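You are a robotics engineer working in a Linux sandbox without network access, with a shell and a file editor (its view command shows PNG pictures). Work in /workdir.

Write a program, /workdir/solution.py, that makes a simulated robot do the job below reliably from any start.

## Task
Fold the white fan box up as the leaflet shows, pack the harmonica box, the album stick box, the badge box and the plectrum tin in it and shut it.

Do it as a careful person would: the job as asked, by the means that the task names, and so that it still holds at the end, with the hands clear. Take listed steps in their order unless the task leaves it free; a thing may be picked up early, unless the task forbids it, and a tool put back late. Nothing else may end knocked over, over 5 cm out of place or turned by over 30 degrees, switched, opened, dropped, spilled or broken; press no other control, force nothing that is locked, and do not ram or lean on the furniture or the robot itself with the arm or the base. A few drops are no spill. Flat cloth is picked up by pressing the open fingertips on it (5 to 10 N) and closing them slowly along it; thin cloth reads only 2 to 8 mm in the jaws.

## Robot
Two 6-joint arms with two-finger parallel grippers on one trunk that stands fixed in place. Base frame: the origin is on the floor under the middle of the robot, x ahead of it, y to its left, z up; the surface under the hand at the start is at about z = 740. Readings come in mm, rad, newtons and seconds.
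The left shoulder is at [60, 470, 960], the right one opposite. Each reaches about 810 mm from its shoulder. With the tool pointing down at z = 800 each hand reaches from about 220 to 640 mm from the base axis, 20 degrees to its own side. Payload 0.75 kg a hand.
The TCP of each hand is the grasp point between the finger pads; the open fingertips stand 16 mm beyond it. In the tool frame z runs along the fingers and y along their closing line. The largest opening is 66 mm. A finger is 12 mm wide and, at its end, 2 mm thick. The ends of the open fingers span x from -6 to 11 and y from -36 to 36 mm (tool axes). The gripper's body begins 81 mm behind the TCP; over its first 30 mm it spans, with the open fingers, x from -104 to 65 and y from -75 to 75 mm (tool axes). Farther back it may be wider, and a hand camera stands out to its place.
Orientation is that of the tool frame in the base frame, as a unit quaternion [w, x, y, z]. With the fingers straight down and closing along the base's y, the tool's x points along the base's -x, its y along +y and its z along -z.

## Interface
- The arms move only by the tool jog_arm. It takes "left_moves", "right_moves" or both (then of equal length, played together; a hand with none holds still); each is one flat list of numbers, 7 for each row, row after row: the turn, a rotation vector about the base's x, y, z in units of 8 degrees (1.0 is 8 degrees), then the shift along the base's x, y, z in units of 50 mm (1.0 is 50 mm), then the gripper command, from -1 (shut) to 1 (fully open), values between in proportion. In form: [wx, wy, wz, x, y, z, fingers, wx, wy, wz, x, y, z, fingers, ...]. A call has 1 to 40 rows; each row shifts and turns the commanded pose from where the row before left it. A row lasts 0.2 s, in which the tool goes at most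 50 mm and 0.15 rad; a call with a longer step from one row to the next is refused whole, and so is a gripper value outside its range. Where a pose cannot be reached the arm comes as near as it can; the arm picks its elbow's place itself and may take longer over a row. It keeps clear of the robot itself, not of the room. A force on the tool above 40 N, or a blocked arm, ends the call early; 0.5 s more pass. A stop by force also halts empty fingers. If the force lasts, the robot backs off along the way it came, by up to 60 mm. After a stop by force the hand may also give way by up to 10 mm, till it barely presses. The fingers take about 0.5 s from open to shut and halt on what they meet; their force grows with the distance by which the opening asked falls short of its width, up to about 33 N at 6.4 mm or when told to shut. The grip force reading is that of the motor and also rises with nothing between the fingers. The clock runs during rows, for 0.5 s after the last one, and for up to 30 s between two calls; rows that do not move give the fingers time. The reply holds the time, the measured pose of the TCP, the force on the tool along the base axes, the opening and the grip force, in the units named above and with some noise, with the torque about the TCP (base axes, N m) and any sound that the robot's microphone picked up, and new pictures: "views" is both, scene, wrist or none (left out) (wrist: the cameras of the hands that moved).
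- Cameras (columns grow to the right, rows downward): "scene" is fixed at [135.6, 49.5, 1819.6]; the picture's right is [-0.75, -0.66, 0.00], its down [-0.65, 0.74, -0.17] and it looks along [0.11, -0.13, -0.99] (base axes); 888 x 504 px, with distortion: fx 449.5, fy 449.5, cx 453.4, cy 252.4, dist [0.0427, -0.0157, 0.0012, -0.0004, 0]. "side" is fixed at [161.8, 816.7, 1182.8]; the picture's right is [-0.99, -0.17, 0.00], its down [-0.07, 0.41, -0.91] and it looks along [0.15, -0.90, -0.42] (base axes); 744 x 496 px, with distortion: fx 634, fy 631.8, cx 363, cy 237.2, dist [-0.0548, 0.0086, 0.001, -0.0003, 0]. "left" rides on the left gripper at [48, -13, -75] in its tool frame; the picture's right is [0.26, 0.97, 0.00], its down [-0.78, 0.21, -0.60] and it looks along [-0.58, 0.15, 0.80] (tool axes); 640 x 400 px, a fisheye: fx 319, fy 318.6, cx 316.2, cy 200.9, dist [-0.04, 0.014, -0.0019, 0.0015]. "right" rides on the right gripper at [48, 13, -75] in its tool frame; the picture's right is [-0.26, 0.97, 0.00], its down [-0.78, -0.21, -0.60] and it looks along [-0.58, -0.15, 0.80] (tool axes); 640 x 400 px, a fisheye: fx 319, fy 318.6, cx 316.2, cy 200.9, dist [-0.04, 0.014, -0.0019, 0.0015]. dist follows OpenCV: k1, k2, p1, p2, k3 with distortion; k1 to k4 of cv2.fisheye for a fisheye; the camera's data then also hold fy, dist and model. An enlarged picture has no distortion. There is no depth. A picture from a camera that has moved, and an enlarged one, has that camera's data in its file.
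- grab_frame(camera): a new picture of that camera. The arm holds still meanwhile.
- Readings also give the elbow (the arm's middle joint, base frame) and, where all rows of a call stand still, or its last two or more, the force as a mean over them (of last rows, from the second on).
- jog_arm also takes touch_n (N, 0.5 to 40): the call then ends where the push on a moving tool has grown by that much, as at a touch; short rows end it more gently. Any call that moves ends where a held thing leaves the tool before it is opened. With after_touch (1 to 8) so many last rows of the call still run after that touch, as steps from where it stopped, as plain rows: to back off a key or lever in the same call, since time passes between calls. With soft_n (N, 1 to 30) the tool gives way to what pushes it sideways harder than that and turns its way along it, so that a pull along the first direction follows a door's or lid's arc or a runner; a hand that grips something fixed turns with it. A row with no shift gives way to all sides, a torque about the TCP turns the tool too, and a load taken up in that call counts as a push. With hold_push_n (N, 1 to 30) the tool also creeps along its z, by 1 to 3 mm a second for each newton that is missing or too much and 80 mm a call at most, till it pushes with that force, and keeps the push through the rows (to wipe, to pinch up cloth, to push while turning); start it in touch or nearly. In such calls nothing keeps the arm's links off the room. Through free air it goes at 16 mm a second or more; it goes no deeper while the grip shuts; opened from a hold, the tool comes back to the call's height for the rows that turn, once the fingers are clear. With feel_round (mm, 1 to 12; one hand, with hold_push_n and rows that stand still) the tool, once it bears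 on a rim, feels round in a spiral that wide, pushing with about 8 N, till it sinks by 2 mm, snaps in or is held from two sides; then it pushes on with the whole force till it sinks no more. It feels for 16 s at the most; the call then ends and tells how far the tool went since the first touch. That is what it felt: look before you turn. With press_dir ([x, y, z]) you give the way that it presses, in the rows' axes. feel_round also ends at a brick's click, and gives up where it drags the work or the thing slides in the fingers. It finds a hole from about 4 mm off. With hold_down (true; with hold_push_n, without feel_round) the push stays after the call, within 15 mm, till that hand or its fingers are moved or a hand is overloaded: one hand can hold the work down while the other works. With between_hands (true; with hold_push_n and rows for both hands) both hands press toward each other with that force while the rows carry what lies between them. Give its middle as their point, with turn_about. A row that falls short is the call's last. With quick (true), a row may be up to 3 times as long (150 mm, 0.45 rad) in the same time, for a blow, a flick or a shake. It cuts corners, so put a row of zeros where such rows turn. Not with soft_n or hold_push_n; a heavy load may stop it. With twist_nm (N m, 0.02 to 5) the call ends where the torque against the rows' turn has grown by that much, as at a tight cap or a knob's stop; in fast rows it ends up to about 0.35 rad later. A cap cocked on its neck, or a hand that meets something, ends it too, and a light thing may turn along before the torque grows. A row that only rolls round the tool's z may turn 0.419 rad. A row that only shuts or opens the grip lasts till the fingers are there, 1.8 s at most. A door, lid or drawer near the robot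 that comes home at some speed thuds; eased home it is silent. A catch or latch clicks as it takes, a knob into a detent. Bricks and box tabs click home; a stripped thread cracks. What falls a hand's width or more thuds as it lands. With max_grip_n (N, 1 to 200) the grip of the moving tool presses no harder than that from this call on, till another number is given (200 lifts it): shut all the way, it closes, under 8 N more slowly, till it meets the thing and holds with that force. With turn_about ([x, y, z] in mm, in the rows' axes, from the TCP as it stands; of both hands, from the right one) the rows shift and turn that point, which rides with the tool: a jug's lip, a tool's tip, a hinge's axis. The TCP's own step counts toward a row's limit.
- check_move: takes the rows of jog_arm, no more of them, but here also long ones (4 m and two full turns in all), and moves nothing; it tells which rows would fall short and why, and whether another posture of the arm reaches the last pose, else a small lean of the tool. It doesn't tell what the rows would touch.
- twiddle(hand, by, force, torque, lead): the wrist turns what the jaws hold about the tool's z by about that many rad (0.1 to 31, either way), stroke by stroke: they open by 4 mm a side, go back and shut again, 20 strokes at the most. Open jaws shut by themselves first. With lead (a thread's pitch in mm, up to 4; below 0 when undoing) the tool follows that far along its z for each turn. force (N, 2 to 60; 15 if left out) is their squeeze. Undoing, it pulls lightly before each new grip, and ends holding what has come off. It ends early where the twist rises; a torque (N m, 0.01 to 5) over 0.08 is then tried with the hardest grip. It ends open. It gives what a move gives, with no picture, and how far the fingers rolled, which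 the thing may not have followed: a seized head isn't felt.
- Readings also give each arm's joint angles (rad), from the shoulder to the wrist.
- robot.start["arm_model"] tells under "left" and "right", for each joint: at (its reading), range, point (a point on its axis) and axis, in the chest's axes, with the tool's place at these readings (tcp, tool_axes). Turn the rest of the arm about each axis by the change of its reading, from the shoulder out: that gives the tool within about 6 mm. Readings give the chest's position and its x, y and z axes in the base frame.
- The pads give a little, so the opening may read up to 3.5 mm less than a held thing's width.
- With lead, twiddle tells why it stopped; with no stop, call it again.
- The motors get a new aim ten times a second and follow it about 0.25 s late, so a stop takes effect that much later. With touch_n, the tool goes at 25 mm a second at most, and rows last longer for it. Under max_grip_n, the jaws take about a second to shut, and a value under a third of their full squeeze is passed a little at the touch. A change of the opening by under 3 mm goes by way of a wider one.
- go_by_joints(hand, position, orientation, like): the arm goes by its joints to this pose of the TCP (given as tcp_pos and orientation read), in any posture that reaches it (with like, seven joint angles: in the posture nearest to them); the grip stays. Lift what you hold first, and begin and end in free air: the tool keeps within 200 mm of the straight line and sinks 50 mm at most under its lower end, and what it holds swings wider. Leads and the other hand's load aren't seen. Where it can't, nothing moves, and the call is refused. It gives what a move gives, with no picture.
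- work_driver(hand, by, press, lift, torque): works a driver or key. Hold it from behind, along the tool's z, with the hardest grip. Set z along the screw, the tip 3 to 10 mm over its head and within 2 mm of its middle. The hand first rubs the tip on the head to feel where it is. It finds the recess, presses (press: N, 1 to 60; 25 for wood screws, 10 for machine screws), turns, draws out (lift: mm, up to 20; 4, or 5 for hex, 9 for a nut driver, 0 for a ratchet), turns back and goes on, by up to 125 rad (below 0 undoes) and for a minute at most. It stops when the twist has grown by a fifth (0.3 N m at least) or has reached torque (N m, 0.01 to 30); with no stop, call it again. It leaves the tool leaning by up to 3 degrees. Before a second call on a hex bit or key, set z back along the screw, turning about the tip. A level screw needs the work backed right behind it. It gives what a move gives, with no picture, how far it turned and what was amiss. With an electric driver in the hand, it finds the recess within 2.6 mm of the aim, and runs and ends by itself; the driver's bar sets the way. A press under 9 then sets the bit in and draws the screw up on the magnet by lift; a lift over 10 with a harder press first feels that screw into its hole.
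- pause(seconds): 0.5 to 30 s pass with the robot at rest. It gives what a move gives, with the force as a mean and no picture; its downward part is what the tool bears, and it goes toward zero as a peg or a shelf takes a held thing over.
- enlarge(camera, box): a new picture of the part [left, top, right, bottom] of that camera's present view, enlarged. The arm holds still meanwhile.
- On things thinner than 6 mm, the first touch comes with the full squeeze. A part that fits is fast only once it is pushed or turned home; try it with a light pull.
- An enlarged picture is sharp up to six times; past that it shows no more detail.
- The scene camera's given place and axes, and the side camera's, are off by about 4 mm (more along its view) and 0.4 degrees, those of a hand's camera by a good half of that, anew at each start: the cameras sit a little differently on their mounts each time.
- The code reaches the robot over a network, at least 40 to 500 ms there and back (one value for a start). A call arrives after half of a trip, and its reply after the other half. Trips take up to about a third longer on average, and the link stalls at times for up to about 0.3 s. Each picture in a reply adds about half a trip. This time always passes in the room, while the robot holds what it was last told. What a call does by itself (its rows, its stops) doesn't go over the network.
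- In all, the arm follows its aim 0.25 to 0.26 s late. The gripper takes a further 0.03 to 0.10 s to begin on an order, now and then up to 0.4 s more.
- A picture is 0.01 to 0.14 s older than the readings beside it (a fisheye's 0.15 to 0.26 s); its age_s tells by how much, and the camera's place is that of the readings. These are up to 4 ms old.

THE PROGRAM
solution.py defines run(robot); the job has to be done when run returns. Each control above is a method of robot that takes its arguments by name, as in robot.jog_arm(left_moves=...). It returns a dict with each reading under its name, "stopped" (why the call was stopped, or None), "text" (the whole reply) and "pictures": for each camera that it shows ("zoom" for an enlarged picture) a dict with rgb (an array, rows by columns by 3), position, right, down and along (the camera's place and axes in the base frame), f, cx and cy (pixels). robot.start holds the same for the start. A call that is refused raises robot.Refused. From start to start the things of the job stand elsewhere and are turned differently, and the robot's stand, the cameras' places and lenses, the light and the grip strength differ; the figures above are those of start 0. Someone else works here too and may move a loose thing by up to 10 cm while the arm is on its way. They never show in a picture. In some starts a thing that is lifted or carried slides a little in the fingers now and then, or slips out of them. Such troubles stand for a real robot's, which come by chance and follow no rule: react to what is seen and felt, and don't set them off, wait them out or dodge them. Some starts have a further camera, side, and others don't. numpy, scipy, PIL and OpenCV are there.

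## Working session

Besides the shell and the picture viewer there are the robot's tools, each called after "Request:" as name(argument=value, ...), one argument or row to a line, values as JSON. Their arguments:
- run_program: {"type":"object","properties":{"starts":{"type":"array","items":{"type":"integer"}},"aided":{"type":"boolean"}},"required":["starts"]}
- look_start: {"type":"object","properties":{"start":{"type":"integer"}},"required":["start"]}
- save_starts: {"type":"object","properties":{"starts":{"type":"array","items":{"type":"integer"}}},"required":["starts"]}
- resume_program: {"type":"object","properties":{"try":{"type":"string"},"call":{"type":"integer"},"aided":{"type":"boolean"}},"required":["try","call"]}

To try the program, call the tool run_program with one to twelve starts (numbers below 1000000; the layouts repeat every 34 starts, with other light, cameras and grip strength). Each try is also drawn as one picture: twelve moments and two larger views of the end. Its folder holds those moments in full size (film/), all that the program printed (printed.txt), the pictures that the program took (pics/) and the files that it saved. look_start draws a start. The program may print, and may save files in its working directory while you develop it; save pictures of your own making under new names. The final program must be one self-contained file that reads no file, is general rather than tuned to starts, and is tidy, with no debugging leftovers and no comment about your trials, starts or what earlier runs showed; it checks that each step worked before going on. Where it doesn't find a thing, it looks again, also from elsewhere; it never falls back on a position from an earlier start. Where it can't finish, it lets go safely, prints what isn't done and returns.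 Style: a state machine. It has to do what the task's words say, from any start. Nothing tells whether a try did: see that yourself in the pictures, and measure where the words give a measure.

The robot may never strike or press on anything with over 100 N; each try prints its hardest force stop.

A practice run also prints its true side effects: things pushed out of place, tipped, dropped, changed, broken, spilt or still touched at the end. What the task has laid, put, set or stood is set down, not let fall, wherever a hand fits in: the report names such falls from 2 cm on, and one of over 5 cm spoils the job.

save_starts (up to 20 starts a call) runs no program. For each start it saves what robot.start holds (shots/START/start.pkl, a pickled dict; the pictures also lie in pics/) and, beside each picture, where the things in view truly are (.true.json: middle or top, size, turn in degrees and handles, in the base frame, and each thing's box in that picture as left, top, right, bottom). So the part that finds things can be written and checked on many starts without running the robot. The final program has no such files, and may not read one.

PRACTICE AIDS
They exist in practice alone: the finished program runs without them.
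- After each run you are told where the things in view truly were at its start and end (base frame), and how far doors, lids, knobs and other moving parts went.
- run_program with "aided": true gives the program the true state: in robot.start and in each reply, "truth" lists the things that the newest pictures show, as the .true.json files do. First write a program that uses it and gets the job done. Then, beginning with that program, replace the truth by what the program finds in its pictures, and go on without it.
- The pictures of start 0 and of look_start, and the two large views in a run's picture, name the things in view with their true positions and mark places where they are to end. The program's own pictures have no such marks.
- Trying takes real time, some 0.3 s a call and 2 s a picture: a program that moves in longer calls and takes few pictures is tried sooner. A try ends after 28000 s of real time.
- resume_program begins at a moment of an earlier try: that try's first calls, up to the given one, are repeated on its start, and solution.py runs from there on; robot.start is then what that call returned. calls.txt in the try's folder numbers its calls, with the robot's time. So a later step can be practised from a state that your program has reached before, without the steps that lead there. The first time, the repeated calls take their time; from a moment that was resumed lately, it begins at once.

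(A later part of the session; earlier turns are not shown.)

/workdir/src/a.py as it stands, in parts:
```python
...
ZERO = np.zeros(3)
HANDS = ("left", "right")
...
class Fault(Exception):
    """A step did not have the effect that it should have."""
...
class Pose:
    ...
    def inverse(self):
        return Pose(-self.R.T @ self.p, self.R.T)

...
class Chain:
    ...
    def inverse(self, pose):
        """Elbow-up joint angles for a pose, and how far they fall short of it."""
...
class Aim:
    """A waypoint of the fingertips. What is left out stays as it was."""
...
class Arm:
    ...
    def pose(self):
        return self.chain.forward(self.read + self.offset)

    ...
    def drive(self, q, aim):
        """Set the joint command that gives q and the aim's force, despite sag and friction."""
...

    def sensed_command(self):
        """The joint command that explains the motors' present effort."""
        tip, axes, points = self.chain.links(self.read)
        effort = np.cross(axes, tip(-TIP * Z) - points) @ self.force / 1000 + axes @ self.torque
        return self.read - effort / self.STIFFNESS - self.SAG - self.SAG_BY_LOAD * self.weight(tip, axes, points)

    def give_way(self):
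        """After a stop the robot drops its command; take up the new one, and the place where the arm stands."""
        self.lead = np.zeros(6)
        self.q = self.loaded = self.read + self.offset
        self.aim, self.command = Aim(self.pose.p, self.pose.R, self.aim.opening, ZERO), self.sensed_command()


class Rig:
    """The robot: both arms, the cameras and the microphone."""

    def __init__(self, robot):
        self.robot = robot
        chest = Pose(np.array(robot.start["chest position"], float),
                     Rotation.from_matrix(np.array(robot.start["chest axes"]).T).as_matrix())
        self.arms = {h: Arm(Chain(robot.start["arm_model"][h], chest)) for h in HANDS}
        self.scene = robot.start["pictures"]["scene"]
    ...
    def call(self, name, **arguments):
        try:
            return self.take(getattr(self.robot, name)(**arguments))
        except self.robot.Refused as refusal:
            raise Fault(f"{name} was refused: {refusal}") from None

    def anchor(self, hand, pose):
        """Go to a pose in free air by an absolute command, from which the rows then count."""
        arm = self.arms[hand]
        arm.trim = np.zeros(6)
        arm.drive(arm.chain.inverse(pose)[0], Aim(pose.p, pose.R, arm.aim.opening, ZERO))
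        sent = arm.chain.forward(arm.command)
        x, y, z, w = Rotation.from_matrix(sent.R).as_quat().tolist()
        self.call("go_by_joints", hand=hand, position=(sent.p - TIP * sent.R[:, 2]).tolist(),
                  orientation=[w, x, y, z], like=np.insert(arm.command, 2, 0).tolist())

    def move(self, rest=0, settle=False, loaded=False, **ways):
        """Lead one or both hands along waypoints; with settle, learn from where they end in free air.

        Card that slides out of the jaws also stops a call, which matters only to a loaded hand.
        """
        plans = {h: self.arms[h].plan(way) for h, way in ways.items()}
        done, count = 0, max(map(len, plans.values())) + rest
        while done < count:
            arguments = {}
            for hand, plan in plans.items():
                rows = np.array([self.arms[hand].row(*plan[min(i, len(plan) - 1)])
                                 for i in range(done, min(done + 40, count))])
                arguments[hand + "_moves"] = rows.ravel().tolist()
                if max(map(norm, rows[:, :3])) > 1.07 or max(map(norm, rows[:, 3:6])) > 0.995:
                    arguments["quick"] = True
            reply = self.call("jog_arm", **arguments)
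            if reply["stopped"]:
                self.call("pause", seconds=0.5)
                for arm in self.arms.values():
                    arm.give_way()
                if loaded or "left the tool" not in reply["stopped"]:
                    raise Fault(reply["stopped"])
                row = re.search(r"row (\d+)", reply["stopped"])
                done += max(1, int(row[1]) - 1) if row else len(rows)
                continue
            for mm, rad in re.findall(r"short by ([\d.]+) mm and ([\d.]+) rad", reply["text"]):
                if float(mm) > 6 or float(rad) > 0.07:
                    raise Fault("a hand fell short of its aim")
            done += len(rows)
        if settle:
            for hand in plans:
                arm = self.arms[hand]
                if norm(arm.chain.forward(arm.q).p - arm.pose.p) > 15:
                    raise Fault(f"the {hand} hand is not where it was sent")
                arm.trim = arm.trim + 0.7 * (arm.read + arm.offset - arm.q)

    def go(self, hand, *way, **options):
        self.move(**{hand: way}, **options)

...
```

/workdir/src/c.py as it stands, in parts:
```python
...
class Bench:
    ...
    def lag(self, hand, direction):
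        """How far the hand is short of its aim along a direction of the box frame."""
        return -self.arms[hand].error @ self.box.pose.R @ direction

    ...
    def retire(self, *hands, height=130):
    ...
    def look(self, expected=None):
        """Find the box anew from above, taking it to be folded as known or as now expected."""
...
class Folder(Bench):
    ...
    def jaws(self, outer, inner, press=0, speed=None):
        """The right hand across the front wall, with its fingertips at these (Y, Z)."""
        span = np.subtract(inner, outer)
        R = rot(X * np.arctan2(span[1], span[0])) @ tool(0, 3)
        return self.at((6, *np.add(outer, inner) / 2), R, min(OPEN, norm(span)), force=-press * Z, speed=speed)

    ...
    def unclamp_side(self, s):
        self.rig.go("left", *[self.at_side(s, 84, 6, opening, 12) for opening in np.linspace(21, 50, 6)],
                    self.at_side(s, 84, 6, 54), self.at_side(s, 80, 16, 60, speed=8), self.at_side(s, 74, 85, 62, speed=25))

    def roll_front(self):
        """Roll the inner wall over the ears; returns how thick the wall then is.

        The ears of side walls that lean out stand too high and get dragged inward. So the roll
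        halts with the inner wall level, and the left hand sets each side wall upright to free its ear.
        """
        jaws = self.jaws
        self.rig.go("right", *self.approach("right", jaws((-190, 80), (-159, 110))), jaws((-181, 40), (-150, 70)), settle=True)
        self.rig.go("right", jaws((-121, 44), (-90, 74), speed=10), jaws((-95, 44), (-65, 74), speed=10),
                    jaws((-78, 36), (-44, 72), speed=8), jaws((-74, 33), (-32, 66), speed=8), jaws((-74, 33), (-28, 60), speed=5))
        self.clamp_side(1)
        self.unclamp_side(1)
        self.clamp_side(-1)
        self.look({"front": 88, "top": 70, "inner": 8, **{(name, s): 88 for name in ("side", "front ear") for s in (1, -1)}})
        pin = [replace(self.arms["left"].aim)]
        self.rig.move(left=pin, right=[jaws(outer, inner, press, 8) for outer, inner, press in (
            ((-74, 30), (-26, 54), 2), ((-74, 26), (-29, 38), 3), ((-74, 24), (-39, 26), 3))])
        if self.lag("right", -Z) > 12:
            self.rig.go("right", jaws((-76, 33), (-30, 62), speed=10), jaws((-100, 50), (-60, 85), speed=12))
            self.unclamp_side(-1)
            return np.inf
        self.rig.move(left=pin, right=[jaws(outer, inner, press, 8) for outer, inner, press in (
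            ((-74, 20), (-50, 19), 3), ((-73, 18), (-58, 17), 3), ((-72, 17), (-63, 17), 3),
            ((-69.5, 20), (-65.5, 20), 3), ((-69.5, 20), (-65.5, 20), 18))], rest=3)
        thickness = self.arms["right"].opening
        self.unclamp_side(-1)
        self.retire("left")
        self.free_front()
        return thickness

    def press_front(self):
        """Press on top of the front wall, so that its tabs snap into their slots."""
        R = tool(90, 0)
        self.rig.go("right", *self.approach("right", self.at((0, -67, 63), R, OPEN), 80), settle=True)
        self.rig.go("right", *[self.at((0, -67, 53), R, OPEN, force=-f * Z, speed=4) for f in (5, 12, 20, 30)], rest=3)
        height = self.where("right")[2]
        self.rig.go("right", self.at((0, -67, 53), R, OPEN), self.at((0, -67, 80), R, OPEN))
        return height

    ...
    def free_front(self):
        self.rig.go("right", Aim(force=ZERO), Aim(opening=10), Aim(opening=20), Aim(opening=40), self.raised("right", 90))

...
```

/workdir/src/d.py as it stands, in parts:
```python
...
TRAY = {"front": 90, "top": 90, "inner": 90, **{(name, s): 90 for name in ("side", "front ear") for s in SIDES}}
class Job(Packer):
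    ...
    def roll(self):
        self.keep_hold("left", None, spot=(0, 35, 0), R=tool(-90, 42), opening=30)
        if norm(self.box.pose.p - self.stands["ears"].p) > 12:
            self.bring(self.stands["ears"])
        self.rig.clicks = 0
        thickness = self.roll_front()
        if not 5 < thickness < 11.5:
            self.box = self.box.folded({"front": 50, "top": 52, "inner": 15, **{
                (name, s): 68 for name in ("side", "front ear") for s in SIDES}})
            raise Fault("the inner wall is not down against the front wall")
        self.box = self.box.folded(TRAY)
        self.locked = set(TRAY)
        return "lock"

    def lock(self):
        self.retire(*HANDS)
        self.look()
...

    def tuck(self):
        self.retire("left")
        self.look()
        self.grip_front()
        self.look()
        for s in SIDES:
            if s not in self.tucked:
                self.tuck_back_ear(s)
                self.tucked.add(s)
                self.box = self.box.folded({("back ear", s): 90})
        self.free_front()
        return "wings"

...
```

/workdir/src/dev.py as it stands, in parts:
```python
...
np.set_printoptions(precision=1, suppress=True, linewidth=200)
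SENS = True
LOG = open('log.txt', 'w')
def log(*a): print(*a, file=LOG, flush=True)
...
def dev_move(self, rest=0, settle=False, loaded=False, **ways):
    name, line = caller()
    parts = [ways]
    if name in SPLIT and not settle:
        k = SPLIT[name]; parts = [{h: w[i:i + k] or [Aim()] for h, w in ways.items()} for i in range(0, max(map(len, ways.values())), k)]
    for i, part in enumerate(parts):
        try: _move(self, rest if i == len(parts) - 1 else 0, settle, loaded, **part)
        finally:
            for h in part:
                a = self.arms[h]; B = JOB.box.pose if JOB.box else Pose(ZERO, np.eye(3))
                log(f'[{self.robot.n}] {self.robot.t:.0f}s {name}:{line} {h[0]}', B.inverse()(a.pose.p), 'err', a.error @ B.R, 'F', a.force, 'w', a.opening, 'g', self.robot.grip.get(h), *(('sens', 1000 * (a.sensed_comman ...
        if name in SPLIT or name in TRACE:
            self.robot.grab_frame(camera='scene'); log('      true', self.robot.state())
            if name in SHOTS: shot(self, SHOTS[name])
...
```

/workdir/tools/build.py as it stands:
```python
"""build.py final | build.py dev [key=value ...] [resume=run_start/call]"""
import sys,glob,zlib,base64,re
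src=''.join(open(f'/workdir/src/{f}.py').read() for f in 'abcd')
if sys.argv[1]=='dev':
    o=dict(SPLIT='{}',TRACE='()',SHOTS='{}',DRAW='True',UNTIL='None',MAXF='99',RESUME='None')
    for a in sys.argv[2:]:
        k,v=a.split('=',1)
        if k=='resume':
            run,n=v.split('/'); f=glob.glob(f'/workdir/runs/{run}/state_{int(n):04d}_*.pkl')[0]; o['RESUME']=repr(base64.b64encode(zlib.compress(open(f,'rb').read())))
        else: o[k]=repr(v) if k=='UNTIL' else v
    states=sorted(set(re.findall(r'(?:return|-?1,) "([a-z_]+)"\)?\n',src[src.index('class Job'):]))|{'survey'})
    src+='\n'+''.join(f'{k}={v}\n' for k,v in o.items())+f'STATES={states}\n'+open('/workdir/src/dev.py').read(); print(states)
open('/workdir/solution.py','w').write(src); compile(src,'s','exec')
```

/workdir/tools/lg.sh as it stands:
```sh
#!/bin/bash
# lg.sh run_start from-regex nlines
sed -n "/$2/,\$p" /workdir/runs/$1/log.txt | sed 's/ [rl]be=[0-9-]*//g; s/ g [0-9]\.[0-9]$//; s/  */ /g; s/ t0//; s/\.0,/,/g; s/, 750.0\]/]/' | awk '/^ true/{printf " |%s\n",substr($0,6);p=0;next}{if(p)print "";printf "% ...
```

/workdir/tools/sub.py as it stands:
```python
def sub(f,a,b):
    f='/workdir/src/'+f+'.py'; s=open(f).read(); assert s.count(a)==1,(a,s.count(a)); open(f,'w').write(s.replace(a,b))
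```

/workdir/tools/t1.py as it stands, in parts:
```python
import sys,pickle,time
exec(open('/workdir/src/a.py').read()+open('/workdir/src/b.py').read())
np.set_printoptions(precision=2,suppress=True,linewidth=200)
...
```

```bash
cd /workdir && cat > /tmp/e.py <<'EOF'
exec(open('tools/sub.py').read())
s=open('src/a.py').read()
a=s.index('    def sensed_command'); b=s.index('class Rig:')
s=s[:a]+'''    def give_way(self):
        """Aim at the place where the arm stands, as the robot does after a stop."""
        self.lead = np.zeros(6)
        self.q = self.loaded = self.read + self.offset
        self.aim, self.command = Aim(self.pose.p, self.pose.R, self.aim.opening, ZERO), self.read


'''+s[b:]
open('src/a.py','w').write(s)
sub('a','''        arm.drive(arm.chain.inverse(pose)[0], Aim(pose.p, pose.R, arm.aim.opening, ZERO))
        sent =''','''        arm.drive(arm.chain.inverse(pose)[0], Aim(pose.p, pose.R, arm.aim.opening, ZERO))
        self.send_command(hand)

    def send_command(self, hand):
        arm = self.arms[hand]
        sent =''')
sub('a','''            arguments = {}
            for hand, plan in plans.items():
                rows = np.array([self.arms[hand].row(*plan[min(i, len(plan) - 1)])
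                                 for i in range(done, min(done + 40, count))])
''','''            arguments, steps = {}, range(done, min(done + 40, count))
            before = {hand: dict(vars(self.arms[hand])) for hand in plans}
            for hand, plan in plans.items():
                rows = np.array([self.arms[hand].row(*plan[min(i, len(plan) - 1)]) for i in steps])
''')
sub('a','''            if reply["stopped"]:
                self.call("pause", seconds=0.5)
                for arm in self.arms.values():
                    arm.give_way()
                if loaded or "left the tool" not in reply["stopped"]:
                    raise Fault(reply["stopped"])
                row = re.search(r"row (\\d+)", reply["stopped"])
                done += max(1, int(row[1]) - 1) if row else len(rows)
                continue
''','''            if reply["stopped"]:
                if loaded or "left the tool" not in reply["stopped"]:
                    for arm in self.arms.values():
                        arm.give_way()
                    raise Fault(reply["stopped"])
                row = re.search(r"row (\\d+)", reply["stopped"])
                steps = steps[:int(row[1])] if row else steps
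                for hand, plan in plans.items():
                    vars(self.arms[hand]).update(before[hand])
                    for i in steps:
                        self.arms[hand].drive(*plan[min(i, len(plan) - 1)])
                for hand in HANDS:
                    self.send_command(hand)
''')
sub('a','''            done += len(rows)
''','''            done += len(steps)
''')
s=open('src/dev.py').read()
a=s.index(", *(('sens'"); b=s.index('if SENS else ())')+len('if SENS else ())')
s=s[:a]+s[b:]; s=s.replace('SENS = True\n','')
open('src/dev.py','w').write(s)
EOF
python3 /tmp/e.py; python3 tools/build.py dev MAXF=0 UNTIL=tuck SPLIT="{'roll_front':1}" SHOTS="{'roll_front':('side',(0,-50,30),110)}" resume=058_start0/144
```

```text
['back', 'back_ears', 'calibrate', 'clear', 'front', 'front_ears', 'lock', 'pack', 'plan', 'roll', 'shut', 'sides', 'survey', 'tuck', 'wings']
```

Request:
resume_program(
  try="058_start0",
  call=144,
  aided=true,
)

```text
start 0: the program ran to its end; ended at 330 s after 57 calls; force stops 0; side effects: none; picture: runs/059_start0/film.png
truly, at the start (base frame, mm): white fan box middle [412.0, -129.0, 750.0], turned 0.0 degrees; harmonica box middle [359.0, 318.0, 760.0], turned 108.0 degrees; white fan box inside top [412.0, -127.0, 752.0], turned 0.0 degrees; album stick box middle [311.0, -363.0, 758.0], turned -176.0 degrees; badge box middle [394.0, -443.0, 758.0], turned -158.0 degrees; plectrum tin middle [282.0, 212.0, 758.0], turned -55.0 degrees; white fan box left lid wing middle [308.0, 64.0, 750.0], turned to 0.0 degrees (shut 90.0, open 0.0); white fan box lid middle [412.0, 61.0, 750.0], turned to 0.0 degrees (shut 90.0, open 0.0); white fan box left back ear middle [298.0, -32.0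, 750.0], turned to 0.0 degrees (shut 90.0, open 0.0); white fan box back wall middle [412.0, -31.0, 750.0], turned to -0.0 degrees (shut 90.0, open 0.0); packing project board middle [397.0, -70.0, 744.0], turned -90.0 degrees; white fan box lid flap middle [412.0, 148.0, 750.0], turned to 0.0 degrees (shut 90.0, open 0.0); white fan box left side middle [297.0, -129.0, 750.0], turned to 0.0 degrees (shut 90.0, open 0.0); white fan box right lid wing middle [516.0, 64.0, 750.0], turned to 0.0 degrees (shut 90.0, open 0.0); white fan box right back ear middle [526.0, -32.0, 750.0], turned to 0.0 degrees (shut 90.0, open 0.0); white fan box right side middle [527.0, -129.0, 750.0], turned to 0.0 degrees (shut 90.0, open 0.0)
truly, at the end (base frame, mm): white fan box middle [408.0, -90.0, 751.0], turned 1.0 degrees; harmonica box middle [531.0, 261.0, 760.0], turned 90.0 degrees; white fan box inside top [408.0, -89.0, 752.0], turned 1.0 degrees; album stick box middle [311.0, -363.0, 758.0], turned -176.0 degrees; badge box middle [394.0, -443.0, 758.0], turned -158.0 degrees; plectrum tin middle [282.0, 212.0, 758.0], turned -55.0 degrees; white fan box wall top middle [409.0, -159.0, 803.0], turned to 69.9 degrees (shut 90.0, open 0.0); white fan box inner wall middle [409.0, -155.0, 779.0], turned to 108.5 degrees (shut 90.0, open 0.0); white fan box front wall middle [409.0, -162.0, 776.0], turned to 89.8 degrees (shut 90.0, open 0.0); white fan box right front ear middle [470.0, -158.0, 777.0], turned to 89.6 degrees (shut 90.0, open 0.0); white fan box left front ear middle [349.0, -160.0, 777.0], turned to 89.6 degrees (shut 90.0, open 0.0); white fan box right side middle [498.0, -89.0, 776.0], turned to 88.4 degrees (shut 90.0, open 0.0); white fan box left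 side middle [319.0, -92.0, 776.0], turned to 88.4 degrees (shut 90.0, open 0.0); packing project board middle [397.0, -70.0, 744.0], turned -90.0 degrees; white fan box right back ear middle [476.0, -2.0, 777.0], turned to 46.4 degrees (shut 90.0, open 0.0); white fan box left back ear middle [337.0, -3.0, 777.0], turned to 43.7 degrees (shut 90.0, open 0.0)
truly, parts that move: white fan box left lid wing turns from 90 (shut) to 0 (open) degrees: 0 at the start, 0 to 0 on the way, 0 at the end; white fan box lid turns from 90 (shut) to 0 (open) degrees: 0 at the start, -0.2 to 0 on the way, -0.1 at the end; white fan box left back ear turns from 90 (shut) to 0 (open) degrees: 0 at the start, -0.7 to 57.1 on the way, 43.7 at the end; white fan box back wall turns from 90 (shut) to 0 (open) degrees: -0 at the start, -0 to 0.2 on the way, 0.1 at the end; white fan box lid flap turns from 90 (shut) to 0 (open) degrees: 0 at the start, 0 to 0 on the way, 0 at the end; white fan box left side turns from 90 (shut) to 0 (open) degrees: 0 at the start, 0 to 90 on the way, 88.4 at the end; white fan box right lid wing turns from 90 (shut) to 0 (open) degrees: 0 at the start, 0 to 0.1 on the way, 0.1 at the end; white fan box right back ear turns from 90 (shut) to 0 (open) degrees: 0 at the start, -0.3 to 60.6 on the way, 46.4 at the end
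fault roll the inner wall is not down against the front wall
```

```bash
cd /workdir && tools/lg.sh 059_start0 '=== roll' 60 230; ls runs/059_start0/pics | grep png | tail -32 | tr '\n' ' '
```

```text
=== roll [144] 0s
[145] 270s roll_front:1037 r [ 3.9 -166.5 53.9] err [-2.1 -1. -1.1] F [-1.6 -0.7 1.3] w 43.2 | [408, -95] 0.0 wt=38 fw=33 rs=57 ls=57 rfe=61
[148] 272s roll_front:1038 r [ 9.3 -107. 60.1] err [ 3.3 -1.5 1.1] F [-1.9 -1.8 1.3] w 43.2 | [408, -95] 0.0 iw=2 wt=59 fw=52 rfe=68 lfe=68 rs=57
[151] 274s roll_front:1038 r [ 9.6 -81.7 60.1] err [ 3.6 -1.7 1.1] F [-2.3 -3.5 2.1] w 43.2 | [408, -95] 0.0 wt=63 iw=3 fw=69 rfe=89 lfe=89 rs=57
[154] 277s roll_front:1038 r [ 9.9 -62.5 56.1] err [ 3.9 -1.5 2.1] F [-1.6 -2.9 3.1] w 49.0 | [408, -95] 0.0 wt=62 iw=4 fw=83 rfe=108 lfe=108 rs=60
[157] 278s roll_front:1038 r [ 10. -53.7 53.3] err [ 4. -0.7 3.8] F [-0.9 -2.7 0.3] w 54.1 | [408, -95] 0.0 wt=61 iw=4 fw=93 rfe=124 lfe=124 rs=64
[160] 280s roll_front:1038 r [ 10.5 -49.5 52.6] err [4.5 1.5 6.1] F [-0.2 -1.7 3.7] w 54.2 | [408, -95] 0.0 wt=61 iw=4 fw=98 rfe=135 lfe=135 rs=68
[163] 286s clamp_side:1021 l [107.1 24.2 20. ] err [-2. -3.8 -0.3] F [ 0.7 -1.3 -0.4] w 55.4
[164] 290s clamp_side:1023 l [92.9 31.2 9.4] err [1.1 3.2 1.3] F [ 4.6 -3.2 5.8] w 15.5
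[165] 294s unclamp_side:1027 l [102.3 28.4 90.8] err [-1.6 0.4 -2.2] F [ 0.8 -0.7 -1.6] w 61.6
[166] 298s clamp_side:1021 l [-111.8 29.3 18.6] err [-2.8 1.3 -1.6] F [-1.2 0.9 1.3] w 56.2
[167] 302s clamp_side:1023 l [-95.6 28.4 9.5] err [-3.8 0.4 1.4] F [-6. 7.9 15.7] w 15.1
[168] look [403.8 -93.9] 0.3 s-=89 s+=87 fe+=88 fe-=88 be+=47 be-=44 front=89 top=68 inner=6 221/0.80 221/0.80 cpu 0.4 | [407, -90] 1.0 wt=70 iw=5 ls=88 fw=90 rfe=92 lfe=90 rs=87
[169] 303s roll_front:1045 l [-94.2 24.8 9.5] err [-3.7 0.1 1.4] F [-4.3 4.2 15.2] w 15.1
[169] 303s roll_front:1045 r [ 10.3 -50.8 44.7] err [ 4.3 -0.8 2.7] F [ 0. -1.9 3.7] w 54.1 | [407, -91] 1.0 wt=81 iw=8 ls=89 fw=90 rfe=93 lfe=90 rs=88
[172] 305s roll_front:1045 l [-94.1 24.7 9.5] err [-3.6 -0. 1.4] F [-4.2 6. 14.3] w 15.1
[172] 305s roll_front:1045 r [ 9.2 -50.2 35.2] err [3.2 1.3 3.2] F [-1.4 -2.6 5.2] w 46.9 | [407, -91] 1.0 wt=96 iw=13 fw=90 ls=90 rfe=93 lfe=90 rs=90
 STOP stopped in row 2 (right hand): the held thing left the tool; the commanded pose is now the measured one []
[177] 308s roll_front:1045 l [-93.4 24.5 9.6] err [-2.9 -0.2 1.5] F [-2.9 2.6 13.7] w 15.2
[177] 308s roll_front:1045 r [ 9.3 -54.1 28.9] err [3.3 2.4 3.9] F [-1.7 -2.6 4.4] w 35.2 | [408, -90] 1.0 wt=98 iw=34 fw=90 ls=90 rfe=90 lfe=90 rs=90
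 STOP stopped in row 1 (right hand): the held thing left the tool; the commanded pose is now the measured one []
[182] 312s roll_front:1051 l [-93.1 23.9 9.4] err [-2.6 -0.8 1.3] F [-2. 1.3 13.7] w 15.3
[182] 312s roll_front:1051 r [ 9.8 -60. 22.6] err [3.8 2. 3.1] F [-0.2 -1.4 5. ] w 24.3 | [409, -91] 1.0 iw=57 fw=90 wt=97 ls=90 rfe=90 lfe=90 rs=90
[185] 314s roll_front:1051 l [-93. 23.8 9.4] err [-2.5 -0.9 1.3] F [-0.5 1.2 12.8] w 15.4
[185] 314s roll_front:1051 r [ 10.3 -61. 22.6] err [4.3 4.5 5.1] F [-1.8 -2.6 7. ] w 21.4 g 32.7 | [409, -90] 1.0 iw=62 fw=90 wt=96 ls=90 rfe=90 lfe=90 rs=90
[188] 316s roll_front:1051 l [-92.9 23.8 9.4] err [-2.4 -1. 1.3] F [-2.4 0.4 13.7] w 15.4
[188] 316s roll_front:1051 r [ 10.4 -63.3 23.1] err [4.4 4.2 6.1] F [2.4 1.6 4.5] w 16.9 g 23.8 | [409, -90] 1.0 iw=80 fw=89 wt=85 ls=89 rfe=90 lfe=90 rs=89
[191] 317s roll_front:1051 l [-92.9 23.7 9.5] err [-2.4 -1.1 1.4] F [-2.3 -0.1 12.7] w 15.4
[191] 317s roll_front:1051 r [ 10. -63.8 23.3] err [4. 3.7 3.3] F [3.2 3.2 1.5] w 16.8 g 22.8 | [409, -91] 1.0 iw=82 fw=89 wt=84 ls=89 rfe=90 lfe=90 rs=89
[194] 319s roll_front:1051 l [-93. 23.4 9.4] err [-2.5 -1.4 1.3] F [-2.4 -0.5 12.9] w 15.6
[194] 319s roll_front:1051 r [ 9.6 -64.5 23.2] err [3.6 3. 3.2] F [ 4. 3.5 20.5] w 16.5 g 21.4 | [408, -91] 1.0 iw=84 fw=89 wt=82 ls=89 rfe=90 lfe=90 rs=89
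[197] 324s unclamp_side:1027 l [-104.4 28.5 93.1] err [-0.5 0.5 0.1] F [-1. 0.1 -1.2] w 64.5
[198] 325s retire:856 l [-104.3 28.6 129. ] err [-0.4 0.6 -1. ] F [-0.2 -1.7 -0.9] w 64.5
[200] 330s free_front:1078 r [ 7.2 -68.9 89.4] err [ 1.2 -1.4 -0.6] F [-0.4 -0.7 -2.7] w 40.2
FAULT the inner wall is not down against the front wall | [408, -90, 751.0] 1.0 wt=70 iw=108 fw=90 rfe=90 lfe=90 rs=88 ls=88
END 201 329.5 [408, -90, 751.0] 1.0 wt=70 iw=108 fw=90 rfe=90 lfe=90 rs=88 ls=88
174_zoom.png 176_scene.png 177_zoom.png 179_scene.png 180_zoom.png 182_scene.png 183_zoom.png 185_scene.png 186_zoom.png 188_scene.png 189_zoom.png 191_scene.png 192_zoom.png 199_zoom.png 201_scene.png 202_zoom.png 204_scene.png 205_zoom.png 209_scene.png 210_zoom.png 214_scene.png 215_zoom.png 217_scene.png 218_zoom.png 220_scene.png 221_zoom.png 223_scene.png 224_zoom.png 226_scene.png 227_zoom.png 232_scene.png 
```

```bash
cd /workdir
cat > /tmp/e.py <<'EOF'
exec(open('tools/sub.py').read())
s=open('src/c.py').read()
a=s.index('        pin = [replace'); b=s.index('    def press_front')
s=s[:a]+'''        pin = [replace(self.arms["left"].aim)]
        self.rig.move(left=pin, right=[jaws(outer, inner, 3, 8) for outer, inner in (
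            ((-74, 30), (-26, 53)), ((-74, 26), (-27, 36)), ((-74, 19), (-34, 21)))])
        if self.lag("right", -Z) > 12:
            self.rig.go("right", jaws((-76, 33), (-30, 62), speed=10), jaws((-100, 50), (-60, 85), speed=12))
            self.unclamp_side(-1)
            raise Fault("the inner wall does not go down past the ears")
        self.rig.move(left=pin, right=[jaws((outer, z), (inner, z), 2, 6) for outer, inner, z in (
            (-74, -41, 12), (-74, -47, 7), (-73, -53, 6), (-72, -59, 6), (-70, -65, 6))], rest=2)
        self.seat_tabs()
        self.unclamp_side(-1)
        self.retire("left")
        self.free_front()

    def seat_tabs(self):
        """Stroke the doubled wall downward with a light pinch, which draws the tabs into their slots."""
        def at(z, opening, press=0, speed=5):
            return self.jaws((-67.5 - opening / 2, z), (-67.5 + opening / 2, z), press, speed)

        self.rig.go("right", at(7, 12), at(7, 12), at(30, 12), at(30, 7.5), at(30, 7.5), at(30, 7.5, 20), at(16, 7.5, 24), rest=2)

'''+s[b:]
s=s.replace("Roll the inner wall over the ears; returns how thick the wall then is.","Roll the inner wall over the ears and down.")
open('src/c.py','w').write(s)
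s=open('src/d.py').read()
a=s.index('        thickness = self.roll_front()'); b=s.index('    def tuck(self)')
s=s[:a]+'''        self.roll_front()
        return "lock"

    def lock(self):
        self.retire(*HANDS)
        self.look(TRAY)
        self.press_front()
        self.locked = set(TRAY)
        return "tuck"

'''+s[b:]
open('src/d.py','w').write(s)
EOF
python3 /tmp/e.py;  python3 tools/build.py dev MAXF=0 UNTIL=tuck SPLIT="{'roll_front':1,'seat_tabs':1}" resume=058_start0/144
```

```text
['back', 'back_ears', 'calibrate', 'clear', 'front', 'front_ears', 'lock', 'pack', 'plan', 'roll', 'shut', 'sides', 'survey', 'tuck', 'wings']
```

Request:
resume_program(
  try="058_start0",
  call=144,
  aided=true,
)

```text
start 0: the program ran to its end; ended at 347 s after 60 calls; force stops 0; side effects: none; picture: runs/060_start0/film.png
truly, at the start (base frame, mm): white fan box middle [412.0, -129.0, 750.0], turned 0.0 degrees; harmonica box middle [359.0, 318.0, 760.0], turned 108.0 degrees; white fan box inside top [412.0, -127.0, 752.0], turned 0.0 degrees; album stick box middle [311.0, -363.0, 758.0], turned -176.0 degrees; badge box middle [394.0, -443.0, 758.0], turned -158.0 degrees; plectrum tin middle [282.0, 212.0, 758.0], turned -55.0 degrees; white fan box left lid wing middle [308.0, 64.0, 750.0], turned to 0.0 degrees (shut 90.0, open 0.0); white fan box lid middle [412.0, 61.0, 750.0], turned to 0.0 degrees (shut 90.0, open 0.0); white fan box left back ear middle [298.0, -32.0, 750.0], turned to 0.0 degrees (shut 90.0, open 0.0); white fan box back wall middle [412.0, -31.0, 750.0], turned to -0.0 degrees (shut 90.0, open 0.0); packing project board middle [397.0, -70.0, 744.0], turned -90.0 degrees; white fan box lid flap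 middle [412.0, 148.0, 750.0], turned to 0.0 degrees (shut 90.0, open 0.0); white fan box left side middle [297.0, -129.0, 750.0], turned to 0.0 degrees (shut 90.0, open 0.0); white fan box right lid wing middle [516.0, 64.0, 750.0], turned to 0.0 degrees (shut 90.0, open 0.0); white fan box right back ear middle [526.0, -32.0, 750.0], turned to 0.0 degrees (shut 90.0, open 0.0); white fan box right side middle [527.0, -129.0, 750.0], turned to 0.0 degrees (shut 90.0, open 0.0)
truly, at the end (base frame, mm): white fan box middle [412.0, -90.0, 751.0], turned 0.0 degrees; harmonica box middle [531.0, 261.0, 760.0], turned 90.0 degrees; white fan box inside top [412.0, -88.0, 752.0], turned 0.0 degrees; album stick box middle [311.0, -363.0, 758.0], turned -176.0 degrees; badge box middle [394.0, -443.0, 758.0], turned -158.0 degrees; plectrum tin middle [282.0, 212.0, 758.0], turned -55.0 degrees; white fan box wall top middle [412.0, -158.0, 802.0], turned to 87.1 degrees (shut 90.0, open 0.0); white fan box inner wall middle [412.0, -155.0, 777.0], turned to 92.0 degrees (shut 90.0, open 0.0); white fan box front wall middle [412.0, -162.0, 776.0], turned to 89.4 degrees (shut 90.0, open 0.0); white fan box right front ear middle [472.0, -158.0, 776.0], turned to 89.6 degrees (shut 90.0, open 0.0); white fan box left front ear middle [352.0, -159.0, 776.0], turned to 89.6 degrees (shut 90.0, open 0.0); white fan box right side middle [501.0, -89.0, 776.0], turned to 89.1 degrees (shut 90.0, open 0.0); white fan box left side middle [322.0, -90.0, 776.0], turned to 89.1 degrees (shut 90.0, open 0.0); packing project board middle [397.0, -70.0, 744.0], turned -90.0 degrees; white fan box right back ear middle [480.0, -2.0, 776.0], turned to 46.6 degrees (shut 90.0, open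 0.0); white fan box left back ear middle [342.0, -1.0, 776.0], turned to 43.6 degrees (shut 90.0, open 0.0)
truly, parts that move: white fan box left lid wing turns from 90 (shut) to 0 (open) degrees: 0 at the start, 0 to 0 on the way, 0 at the end; white fan box lid turns from 90 (shut) to 0 (open) degrees: 0 at the start, -0.1 to 0.1 on the way, 0.1 at the end; white fan box left back ear turns from 90 (shut) to 0 (open) degrees: 0 at the start, 0 to 57 on the way, 43.6 at the end; white fan box back wall turns from 90 (shut) to 0 (open) degrees: -0 at the start, -0 to 0.2 on the way, 0 at the end; white fan box lid flap turns from 90 (shut) to 0 (open) degrees: 0 at the start, 0 to 0 on the way, 0 at the end; white fan box left side turns from 90 (shut) to 0 (open) degrees: 0 at the start, 0 to 90.4 on the way, 89.1 at the end; white fan box right lid wing turns from 90 (shut) to 0 (open) degrees: 0 at the start, 0 to 0 on the way, 0 at the end; white fan box right back ear turns from 90 (shut) to 0 (open) degrees: 0 at the start, 0 to 60.4 on the way, 46.6 at the end
```

```bash
cd /workdir && tools/lg.sh 060_start0 ' look ' 60 230 | grep -v 'roll_front:[0-9]* l'
```

```text
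[162] look [403.5 -93.7] 0.2 s-=88 s+=87 fe+=88 fe-=88 be+=47 be-=44 front=89 top=67 inner=5 220/0.81 220/0.81 cpu 0.4 | [407, -90] 1.0 wt=69 iw=5 ls=87 fw=90 rfe=92 lfe=92 rs=87
[163] 300s roll_front:1045 r [ 10.3 -51.4 43.4] err [ 4.3 -1.4 1.9] F [-0.8 -1.6 4.6] w 54.1 | [407, -90] 1.0 wt=83 iw=9 fw=89 ls=88 rfe=92 lfe=92 rs=88
[165] 302s roll_front:1045 r [ 9.3 -49.6 34.3] err [3.3 0.9 3.3] F [-1.1 -1.9 4.7] w 48.2 | [407, -91] 1.0 wt=96 iw=14 fw=91 ls=90 rfe=93 lfe=93 rs=90
[167] 303s roll_front:1045 r [ 8.4 -52.3 23.3] err [2.4 1.7 3.3] F [-1. -2. 4.4] w 40.5 | [407, -91] 1.0 iw=34 wt=98 fw=90 ls=90 rfe=92 lfe=92 rs=90
 STOP stopped in row 2 (right hand): the held thing left the tool; the commanded pose is now the measured one []
[171] 307s roll_front:1051 r [ 8.6 -55.6 15. ] err [2.6 1.9 3. ] F [-0.5 -3.4 4.3] w 33.2 | [408, -91] 1.0 iw=51 fw=90 wt=98 ls=90 rfe=90 lfe=90 rs=90
[173] 309s roll_front:1051 r [ 7.8 -57.7 8.9] err [1.8 2.8 1.9] F [1.8 4.4 4. ] w 27.8 | [408, -90] 1.0 iw=60 fw=90 wt=97 ls=90 rfe=90 lfe=90 rs=90
[175] 311s roll_front:1051 r [ 7.7 -60.2 8.6] err [1.7 2.8 2.6] F [2.1 1.1 1.3] w 22.6 g 14.3 | [408, -90] 1.0 iw=75 fw=89 wt=88 ls=89 rfe=90 lfe=90 rs=89
[177] 312s roll_front:1051 r [ 8.4 -62.9 8.6] err [2.4 2.6 2.6] F [1.7 2.3 1.7] w 16.7 g 18.9 | [408, -90] 1.0 iw=97 fw=89 wt=74 ls=88 rfe=90 lfe=90 rs=88
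[179] 314s roll_front:1051 r [ 8.5 -66.5 8.7] err [2.5 1. 2.7] F [2.2 1.7 1.4] w 8.4 g 16.0 | [408, -89] 1.0 fw=90 iw=110 wt=70 ls=88 rfe=90 lfe=90 rs=88
[181] 315s seat_tabs:1063 r [ 8.3 -66.8 10. ] err [2.3 0.7 3. ] F [-0.8 -0.3 -0.5] w 12.1 | [409, -90] 1.0 fw=90 iw=109 wt=70 ls=88 rfe=90 lfe=90 rs=88
[183] 316s seat_tabs:1063 r [ 8.5 -66.7 10.3] err [2.5 0.8 3.3] F [-0.1 0.8 -0.8] w 12.1 | [409, -90] 1.0 fw=90 iw=109 wt=70 ls=88 rfe=90 lfe=90 rs=88
[185] 318s seat_tabs:1063 r [ 7.6 -67.3 29.9] err [ 1.6 0.2 -0.1] F [ 0.1 0.4 -2.4] w 12.1 | [409, -90] 1.0 wt=70 iw=109 fw=90 ls=88 rfe=90 lfe=90 rs=88
[187] 320s seat_tabs:1063 r [ 8.2 -66.4 30.3] err [2.2 1.1 0.3] F [-0.1 0.4 0. ] w 9.5 | [409, -90, 751.0] 2.0 wt=70 iw=109 fw=90 ls=88 rfe=90 lfe=90 rs=88
[189] 321s seat_tabs:1063 r [ 8.2 -66.4 30.5] err [2.2 1.1 0.5] F [ 0.8 0.7 -0.3] w 9.5 | [409, -90, 751.0] 2.0 wt=70 iw=109 fw=90 ls=88 rfe=90 lfe=90 rs=88
[191] 323s seat_tabs:1063 r [ 6.3 -67.1 26.2] err [ 0.3 0.4 -3.8] F [ 4.1 5.2 11.8] w 9.4 g 11.5 | [409, -90] 1.0 wt=70 iw=109 fw=90 ls=88 rfe=90 lfe=90 rs=88
 heard: click, click
[193] 325s seat_tabs:1063 r [ 0.4 -69.4 4.7] err [ -5.6 -1.9 -11.3] F [2.7 4.5 8.3] w 9.4 | [408, -92] 0.0 fw=90 iw=98 wt=82 ls=89 lfe=90 rfe=90 rs=89
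[195] 330s unclamp_side:1027 l [-104.4 28.1 94.9] err [-0.4 0.1 1.9] F [-0.7 -1. -0.8] w 61.8
[196] 331s retire:856 l [-104.8 28.4 129.9] err [-0.9 0.4 -0.1] F [-0.7 0.8 -1.8] w 61.8
[198] 335s free_front:1083 r [ 5.8 -65.1 89.4] err [-0.2 2.4 -0.6] F [ 0.2 0.5 -1.5] w 40.1
=== lock [198] 335s
[199] 337s retire:856 r [ 5.5 -65.4 129.9] err [-0.5 2.1 -0.1] F [ 0.2 0.1 -1.6] w 40.1
[201] look [408.4 -93.7] -0.1 s-=89 s+=89 fe+=82 fe-=82 be+=47 be-=44 front=88 top=101 inner=100 325/0.85 304/0.84 cpu 0.4 | [412, -90, 751.0] 0.0 ls=89 lfe=90 wt=81 fw=90 iw=98
[202] 343s press_front:1068 r [ -0.1 -67.6 62. ] err [-0.1 -0.6 -1. ] F [ 0.3 -0.5 -0.2] w 63.2
[203] 346s press_front:1069 r [ -1.1 -67.9 54.5] err [-1.1 -0.9 1.5] F [ 1.2 1.3 31.5] w 63.4
[204] 347s press_front:1071 r [ -0.3 -67.6 78.8] err [-0.3 -0.6 -1.2] F [ 0.4 0.7 -2.1] w 63.3
=== tuck [204] 347s
END 204 347.2 [412, -90, 751.0] 0.0 ls=89 lfe=90 wt=81 fw=90 iw=98
```

```bash
cd /workdir; for s in 16 8; do tools/lg.sh 058_start$s '=== shut' 60 400 | sed 's/ sens [^|]*//' | cut -c1-220; done
```

```text
=== shut [388] 778s
[389] 779s retire:854 l [ 56.6 -23.5 131.1] err [-0.5 -0.1 1.1] F [-0.7 0.7 -1.4] w 56.2 g 0.0
[391] look [398.1 -78.7] 1.0 be+=92 be-=97 w-=90 w+=84 back=13 flap=46 309/0.76 306/0.76 cpu 0.4 | [393, -71] 2.0 llw=88 lfe=90 ls=89 lf=46 wt=79 fw=90 iw=100 l=-2
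[392] 788s shut_lid:1161 l [ 0.8 305.5 31.5] err [0.8 0.5 1.5] F [-0.9 1.3 0.9] w 0.2 g 18.4
[392] 788s shut_lid:1161 r [ -0.6 -90.8 41.7] err [-0.6 -1.9 -2.4] F [-2.5 -0.7 1.8] w 50.3 g 0.1
[393] 791s shut_lid:1163 l [ 1. 239.9 37.2] err [ 1. 0.3 -1.5] F [ 0.2 0.9 -2.5] w 0.2 g 19.1
[393] 791s shut_lid:1163 r [ 0.6 -75.6 45.1] err [0.6 1.8 1. ] F [-2.8 -1.8 1.6] w 50.3 g 0.0
[394] 797s shut_lid:1164 l [ 2.1 51.8 59.9] err [ 2.1 2.4 -1.9] F [-1.4 3.9 1.9] w 64.5 g 0.1
[395] 802s shut_lid:1167 r [ 0.1 -55. 83.5] err [ 0.1 -0.4 0.9] F [-1.6 -5.8 0.8] w 50.3 g 0.1
[396] 803s shut_lid:1169 l [-3.4 48.9 55. ] err [-3.4 1.1 -3. ] F [-3.4 6.3 3.8] w 64.1 g 0.1
[396] 803s shut_lid:1169 r [ -0.9 -54.2 72.2] err [-0.9 2.6 2.1] F [ 0.3 -3.2 0.2] w 50.3 g 0.1
[397] 804s shut_lid:1170 l [-2.4 46.7 52.1] err [-2.4 0.1 -1. ] F [-4.8 7.1 4.2] w 64.0 g 0.0
[397] 804s shut_lid:1170 r [ -1.4 -56.6 64.1] err [-1.4 1.3 -0. ] F [ 1.7 -4.7 0.5] w 50.3 g 0.0
[398] 807s shut_lid:1171 r [ 0.4 -92.4 78.2] err [0.4 1.5 2. ] F [ 3.5 0.7 -1.6] w 50.3 g 0.1
[399] 808s shut_lid:1172 l [-2.4 44.4 48.3] err [-2.4 -0.5 -1.6] F [-3. 4.1 3.1] w 61.2 g 0.2
[400] 810s shut_lid:1173 l [-2.9 55. 85. ] err [-2.9 -0.1 -3.7] F [ 0.2 -0.3 -1.9] w 65.2 g 0.0
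[401] 811s retire:854 l [ -2. 55.1 125.1] err [-2. 0.1 -4.9] F [ 0.3 0. -1.5] w 65.2 g 0.1
[403] 815s retire:854 r [ -1. -93.6 130.6] err [-1. 0.3 0.6] F [-0.5 -0.1 -2. ] w 50.3 g 0.0
[405] look [398.3 -81.7] 1.3 be+=92 be-=97 w-=89 w+=84 back=82 flap=90 lid=109 143/0.62 141/0.62 cpu 0.4 | [394, -73] 2.0 llw=88 lfe=90 ls=89 wt=80 lf=92 fw=90 iw=100 l=85
[406] 821s press_lid:1178 r [ 1. -63.3 79.3] err [ 1. -1.3 -0.7] F [0.1 0.8 1.5] w 63.3 g 0.0
[407] 824s press_lid:1179 r [ 0.9 -63.6 54.7] err [ 0.9 -1.6 0.7] F [ 3. 1.5 15.5] w 65.7 g 0.1
[408] 826s press_lid:1181 r [ 1. -64. 75.] err [ 1. -2. 0.] F [-0.5 -0.3 -1.2] w 65.9 g 0.1
[409] 827s retire:854 r [ 0.7 -64.1 129.1] err [ 0.7 -2.1 -0.9] F [ 0.4 -0.2 -0.7] w 65.9 g 0.1
[411] look [398. -81.6] 1.2 be+=92 be-=97 w-=90 w+=84 back=82 flap=90 lid=118 145/0.70 143/0.69 cpu 0.4 | [394, -73] 2.0 llw=88 lfe=90 ls=89 wt=80 lf=91 fw=90 iw=100 l=87
END 411 828.9 [394, -73] 2.0 llw=88 lfe=90 ls=89 wt=80 lf=91 fw=90 iw=100 l=87
=== shut [363] 691s
[364] 692s retire:854 l [ 58.8 -22.8 135.1] err [ 1.4 -1.1 5.1] F [ 0.6 -2.8 -0.5] w 56.0 g 0.1
[366] look [403.7 -99.9] 1.0 be+=90 be-=90 w+=85 w-=88 back=14 flap=47 273/0.70 273/0.70 cpu 0.4 | [395, -98] 1.0 llw=87 ls=89 lfe=90 lf=47 wt=80 fw=90 iw=99 rfe=90
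[367] 701s shut_lid:1161 l [ 0.6 306.9 31.4] err [0.6 1.9 1.4] F [-1.1 -0.2 -0.1] w 0.1 g 25.7
[367] 701s shut_lid:1161 r [ -1.4 -89.1 44.9] err [-1.4 -0.2 0.8] F [-2.1 -0.3 1.2] w 50.7 g 0.2
[368] 704s shut_lid:1163 l [ 1. 239.4 36.6] err [ 1. -0.2 -2.1] F [ 0.1 0.8 -2.1] w 0.1 g 25.5
[368] 704s shut_lid:1163 r [ 1.7 -77.9 43. ] err [ 1.7 -0.5 -1.1] F [-2.2 -1.7 1. ] w 50.7 g 0.1
[369] 710s shut_lid:1164 l [ 1.4 49.7 60. ] err [ 1.4 0.3 -1.8] F [-1.1 4.2 3.1] w 64.1 g 0.4
[370] 715s shut_lid:1167 r [ 2.4 -56.9 82. ] err [ 2.4 -2.4 -0.7] F [-0.4 -4.1 1.5] w 50.5 g 0.1
[371] 716s shut_lid:1169 l [-0.9 48.4 55.5] err [-0.9 0.6 -2.5] F [-2.6 6.1 3.3] w 64.1 g 0.1
[371] 716s shut_lid:1169 r [ 0.1 -55.7 69.3] err [ 0.1 1.2 -0.8] F [-0.2 -2.3 1.8] w 50.4 g 0.1
[372] 717s shut_lid:1170 l [-0.7 46.4 52.7] err [-0.7 -0.2 -0.4] F [-3.3 6.5 5.4] w 64.1 g 0.2
[372] 717s shut_lid:1170 r [ -1. -55.8 61.7] err [-1. 2.1 -2.4] F [ 1.3 -3.1 0.9] w 50.4 g 0.0
[373] 719s shut_lid:1171 r [ 0.4 -94.1 74.3] err [ 0.4 -0.2 -1.8] F [ 2.6 1.5 -2.3] w 50.4 g 0.1
[374] 721s shut_lid:1172 l [-0.8 44.2 48.2] err [-0.8 -0.7 -1.8] F [-2. 4.3 3.9] w 61.1 g 0.2
[375] 723s shut_lid:1173 l [-1.9 54.1 82. ] err [-1.9 -0.9 -6.7] F [ 0.9 -0.8 -2.2] w 65.1 g 0.1
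[376] 724s retire:854 l [ -1.3 55.8 124.1] err [-1.3 0.8 -5.9] F [ 0.5 -1.1 -0.8] w 65.1 g 0.0
[378] 728s retire:854 r [ 0.2 -94.8 129. ] err [ 0.2 -0.9 -1. ] F [-0.7 -0.3 -1.8] w 50.4 g 0.1
[380] look [ 402.4 -106.5] 0.2 be+=90 be-=90 w+=85 w-=81 back=85 flap=90 lid=87 172/0.85 189/0.88 cpu 0.4 | [394, -104] 0.0 llw=88 ls=89 lfe=90 wt=80 lf=92 fw=90 iw=99 l=84 bw=87
[381] 734s press_lid:1178 r [ 0.4 -63. 81.7] err [ 0.4 -1. 1.7] F [0.8 0.5 1.4] w 63.7 g 0.0
[382] 738s press_lid:1179 r [ 2.6 -62.9 55.6] err [ 2.6 -0.9 1.6] F [ 3.5 1.3 17.4] w 65.6 g 0.1
[383] 740s press_lid:1181 r [ 0.9 -63.6 73.1] err [ 0.9 -1.6 -1.9] F [ 0.3 -0.2 -1.6] w 66.2 g 0.1
[384] 741s retire:854 r [ 0.1 -64.2 127.1] err [ 0.1 -2.2 -2.9] F [-0.9 -0.3 -0.7] w 66.2 g 0.1
[386] look [ 402.3 -106.4] 0.2 be+=90 be-=90 w+=85 w-=82 back=85 flap=90 lid=88 185/0.89 186/0.89 cpu 0.4 | [394, -104] 0.0 llw=88 ls=89 lfe=90 wt=82 lf=92 fw=90 iw=97 l=85 bw=87
END 386 742.6 [394, -104] 0.0 llw=88 ls=89 lfe=90 wt=82 lf=92 fw=90 iw=97 l=85 bw=87
```

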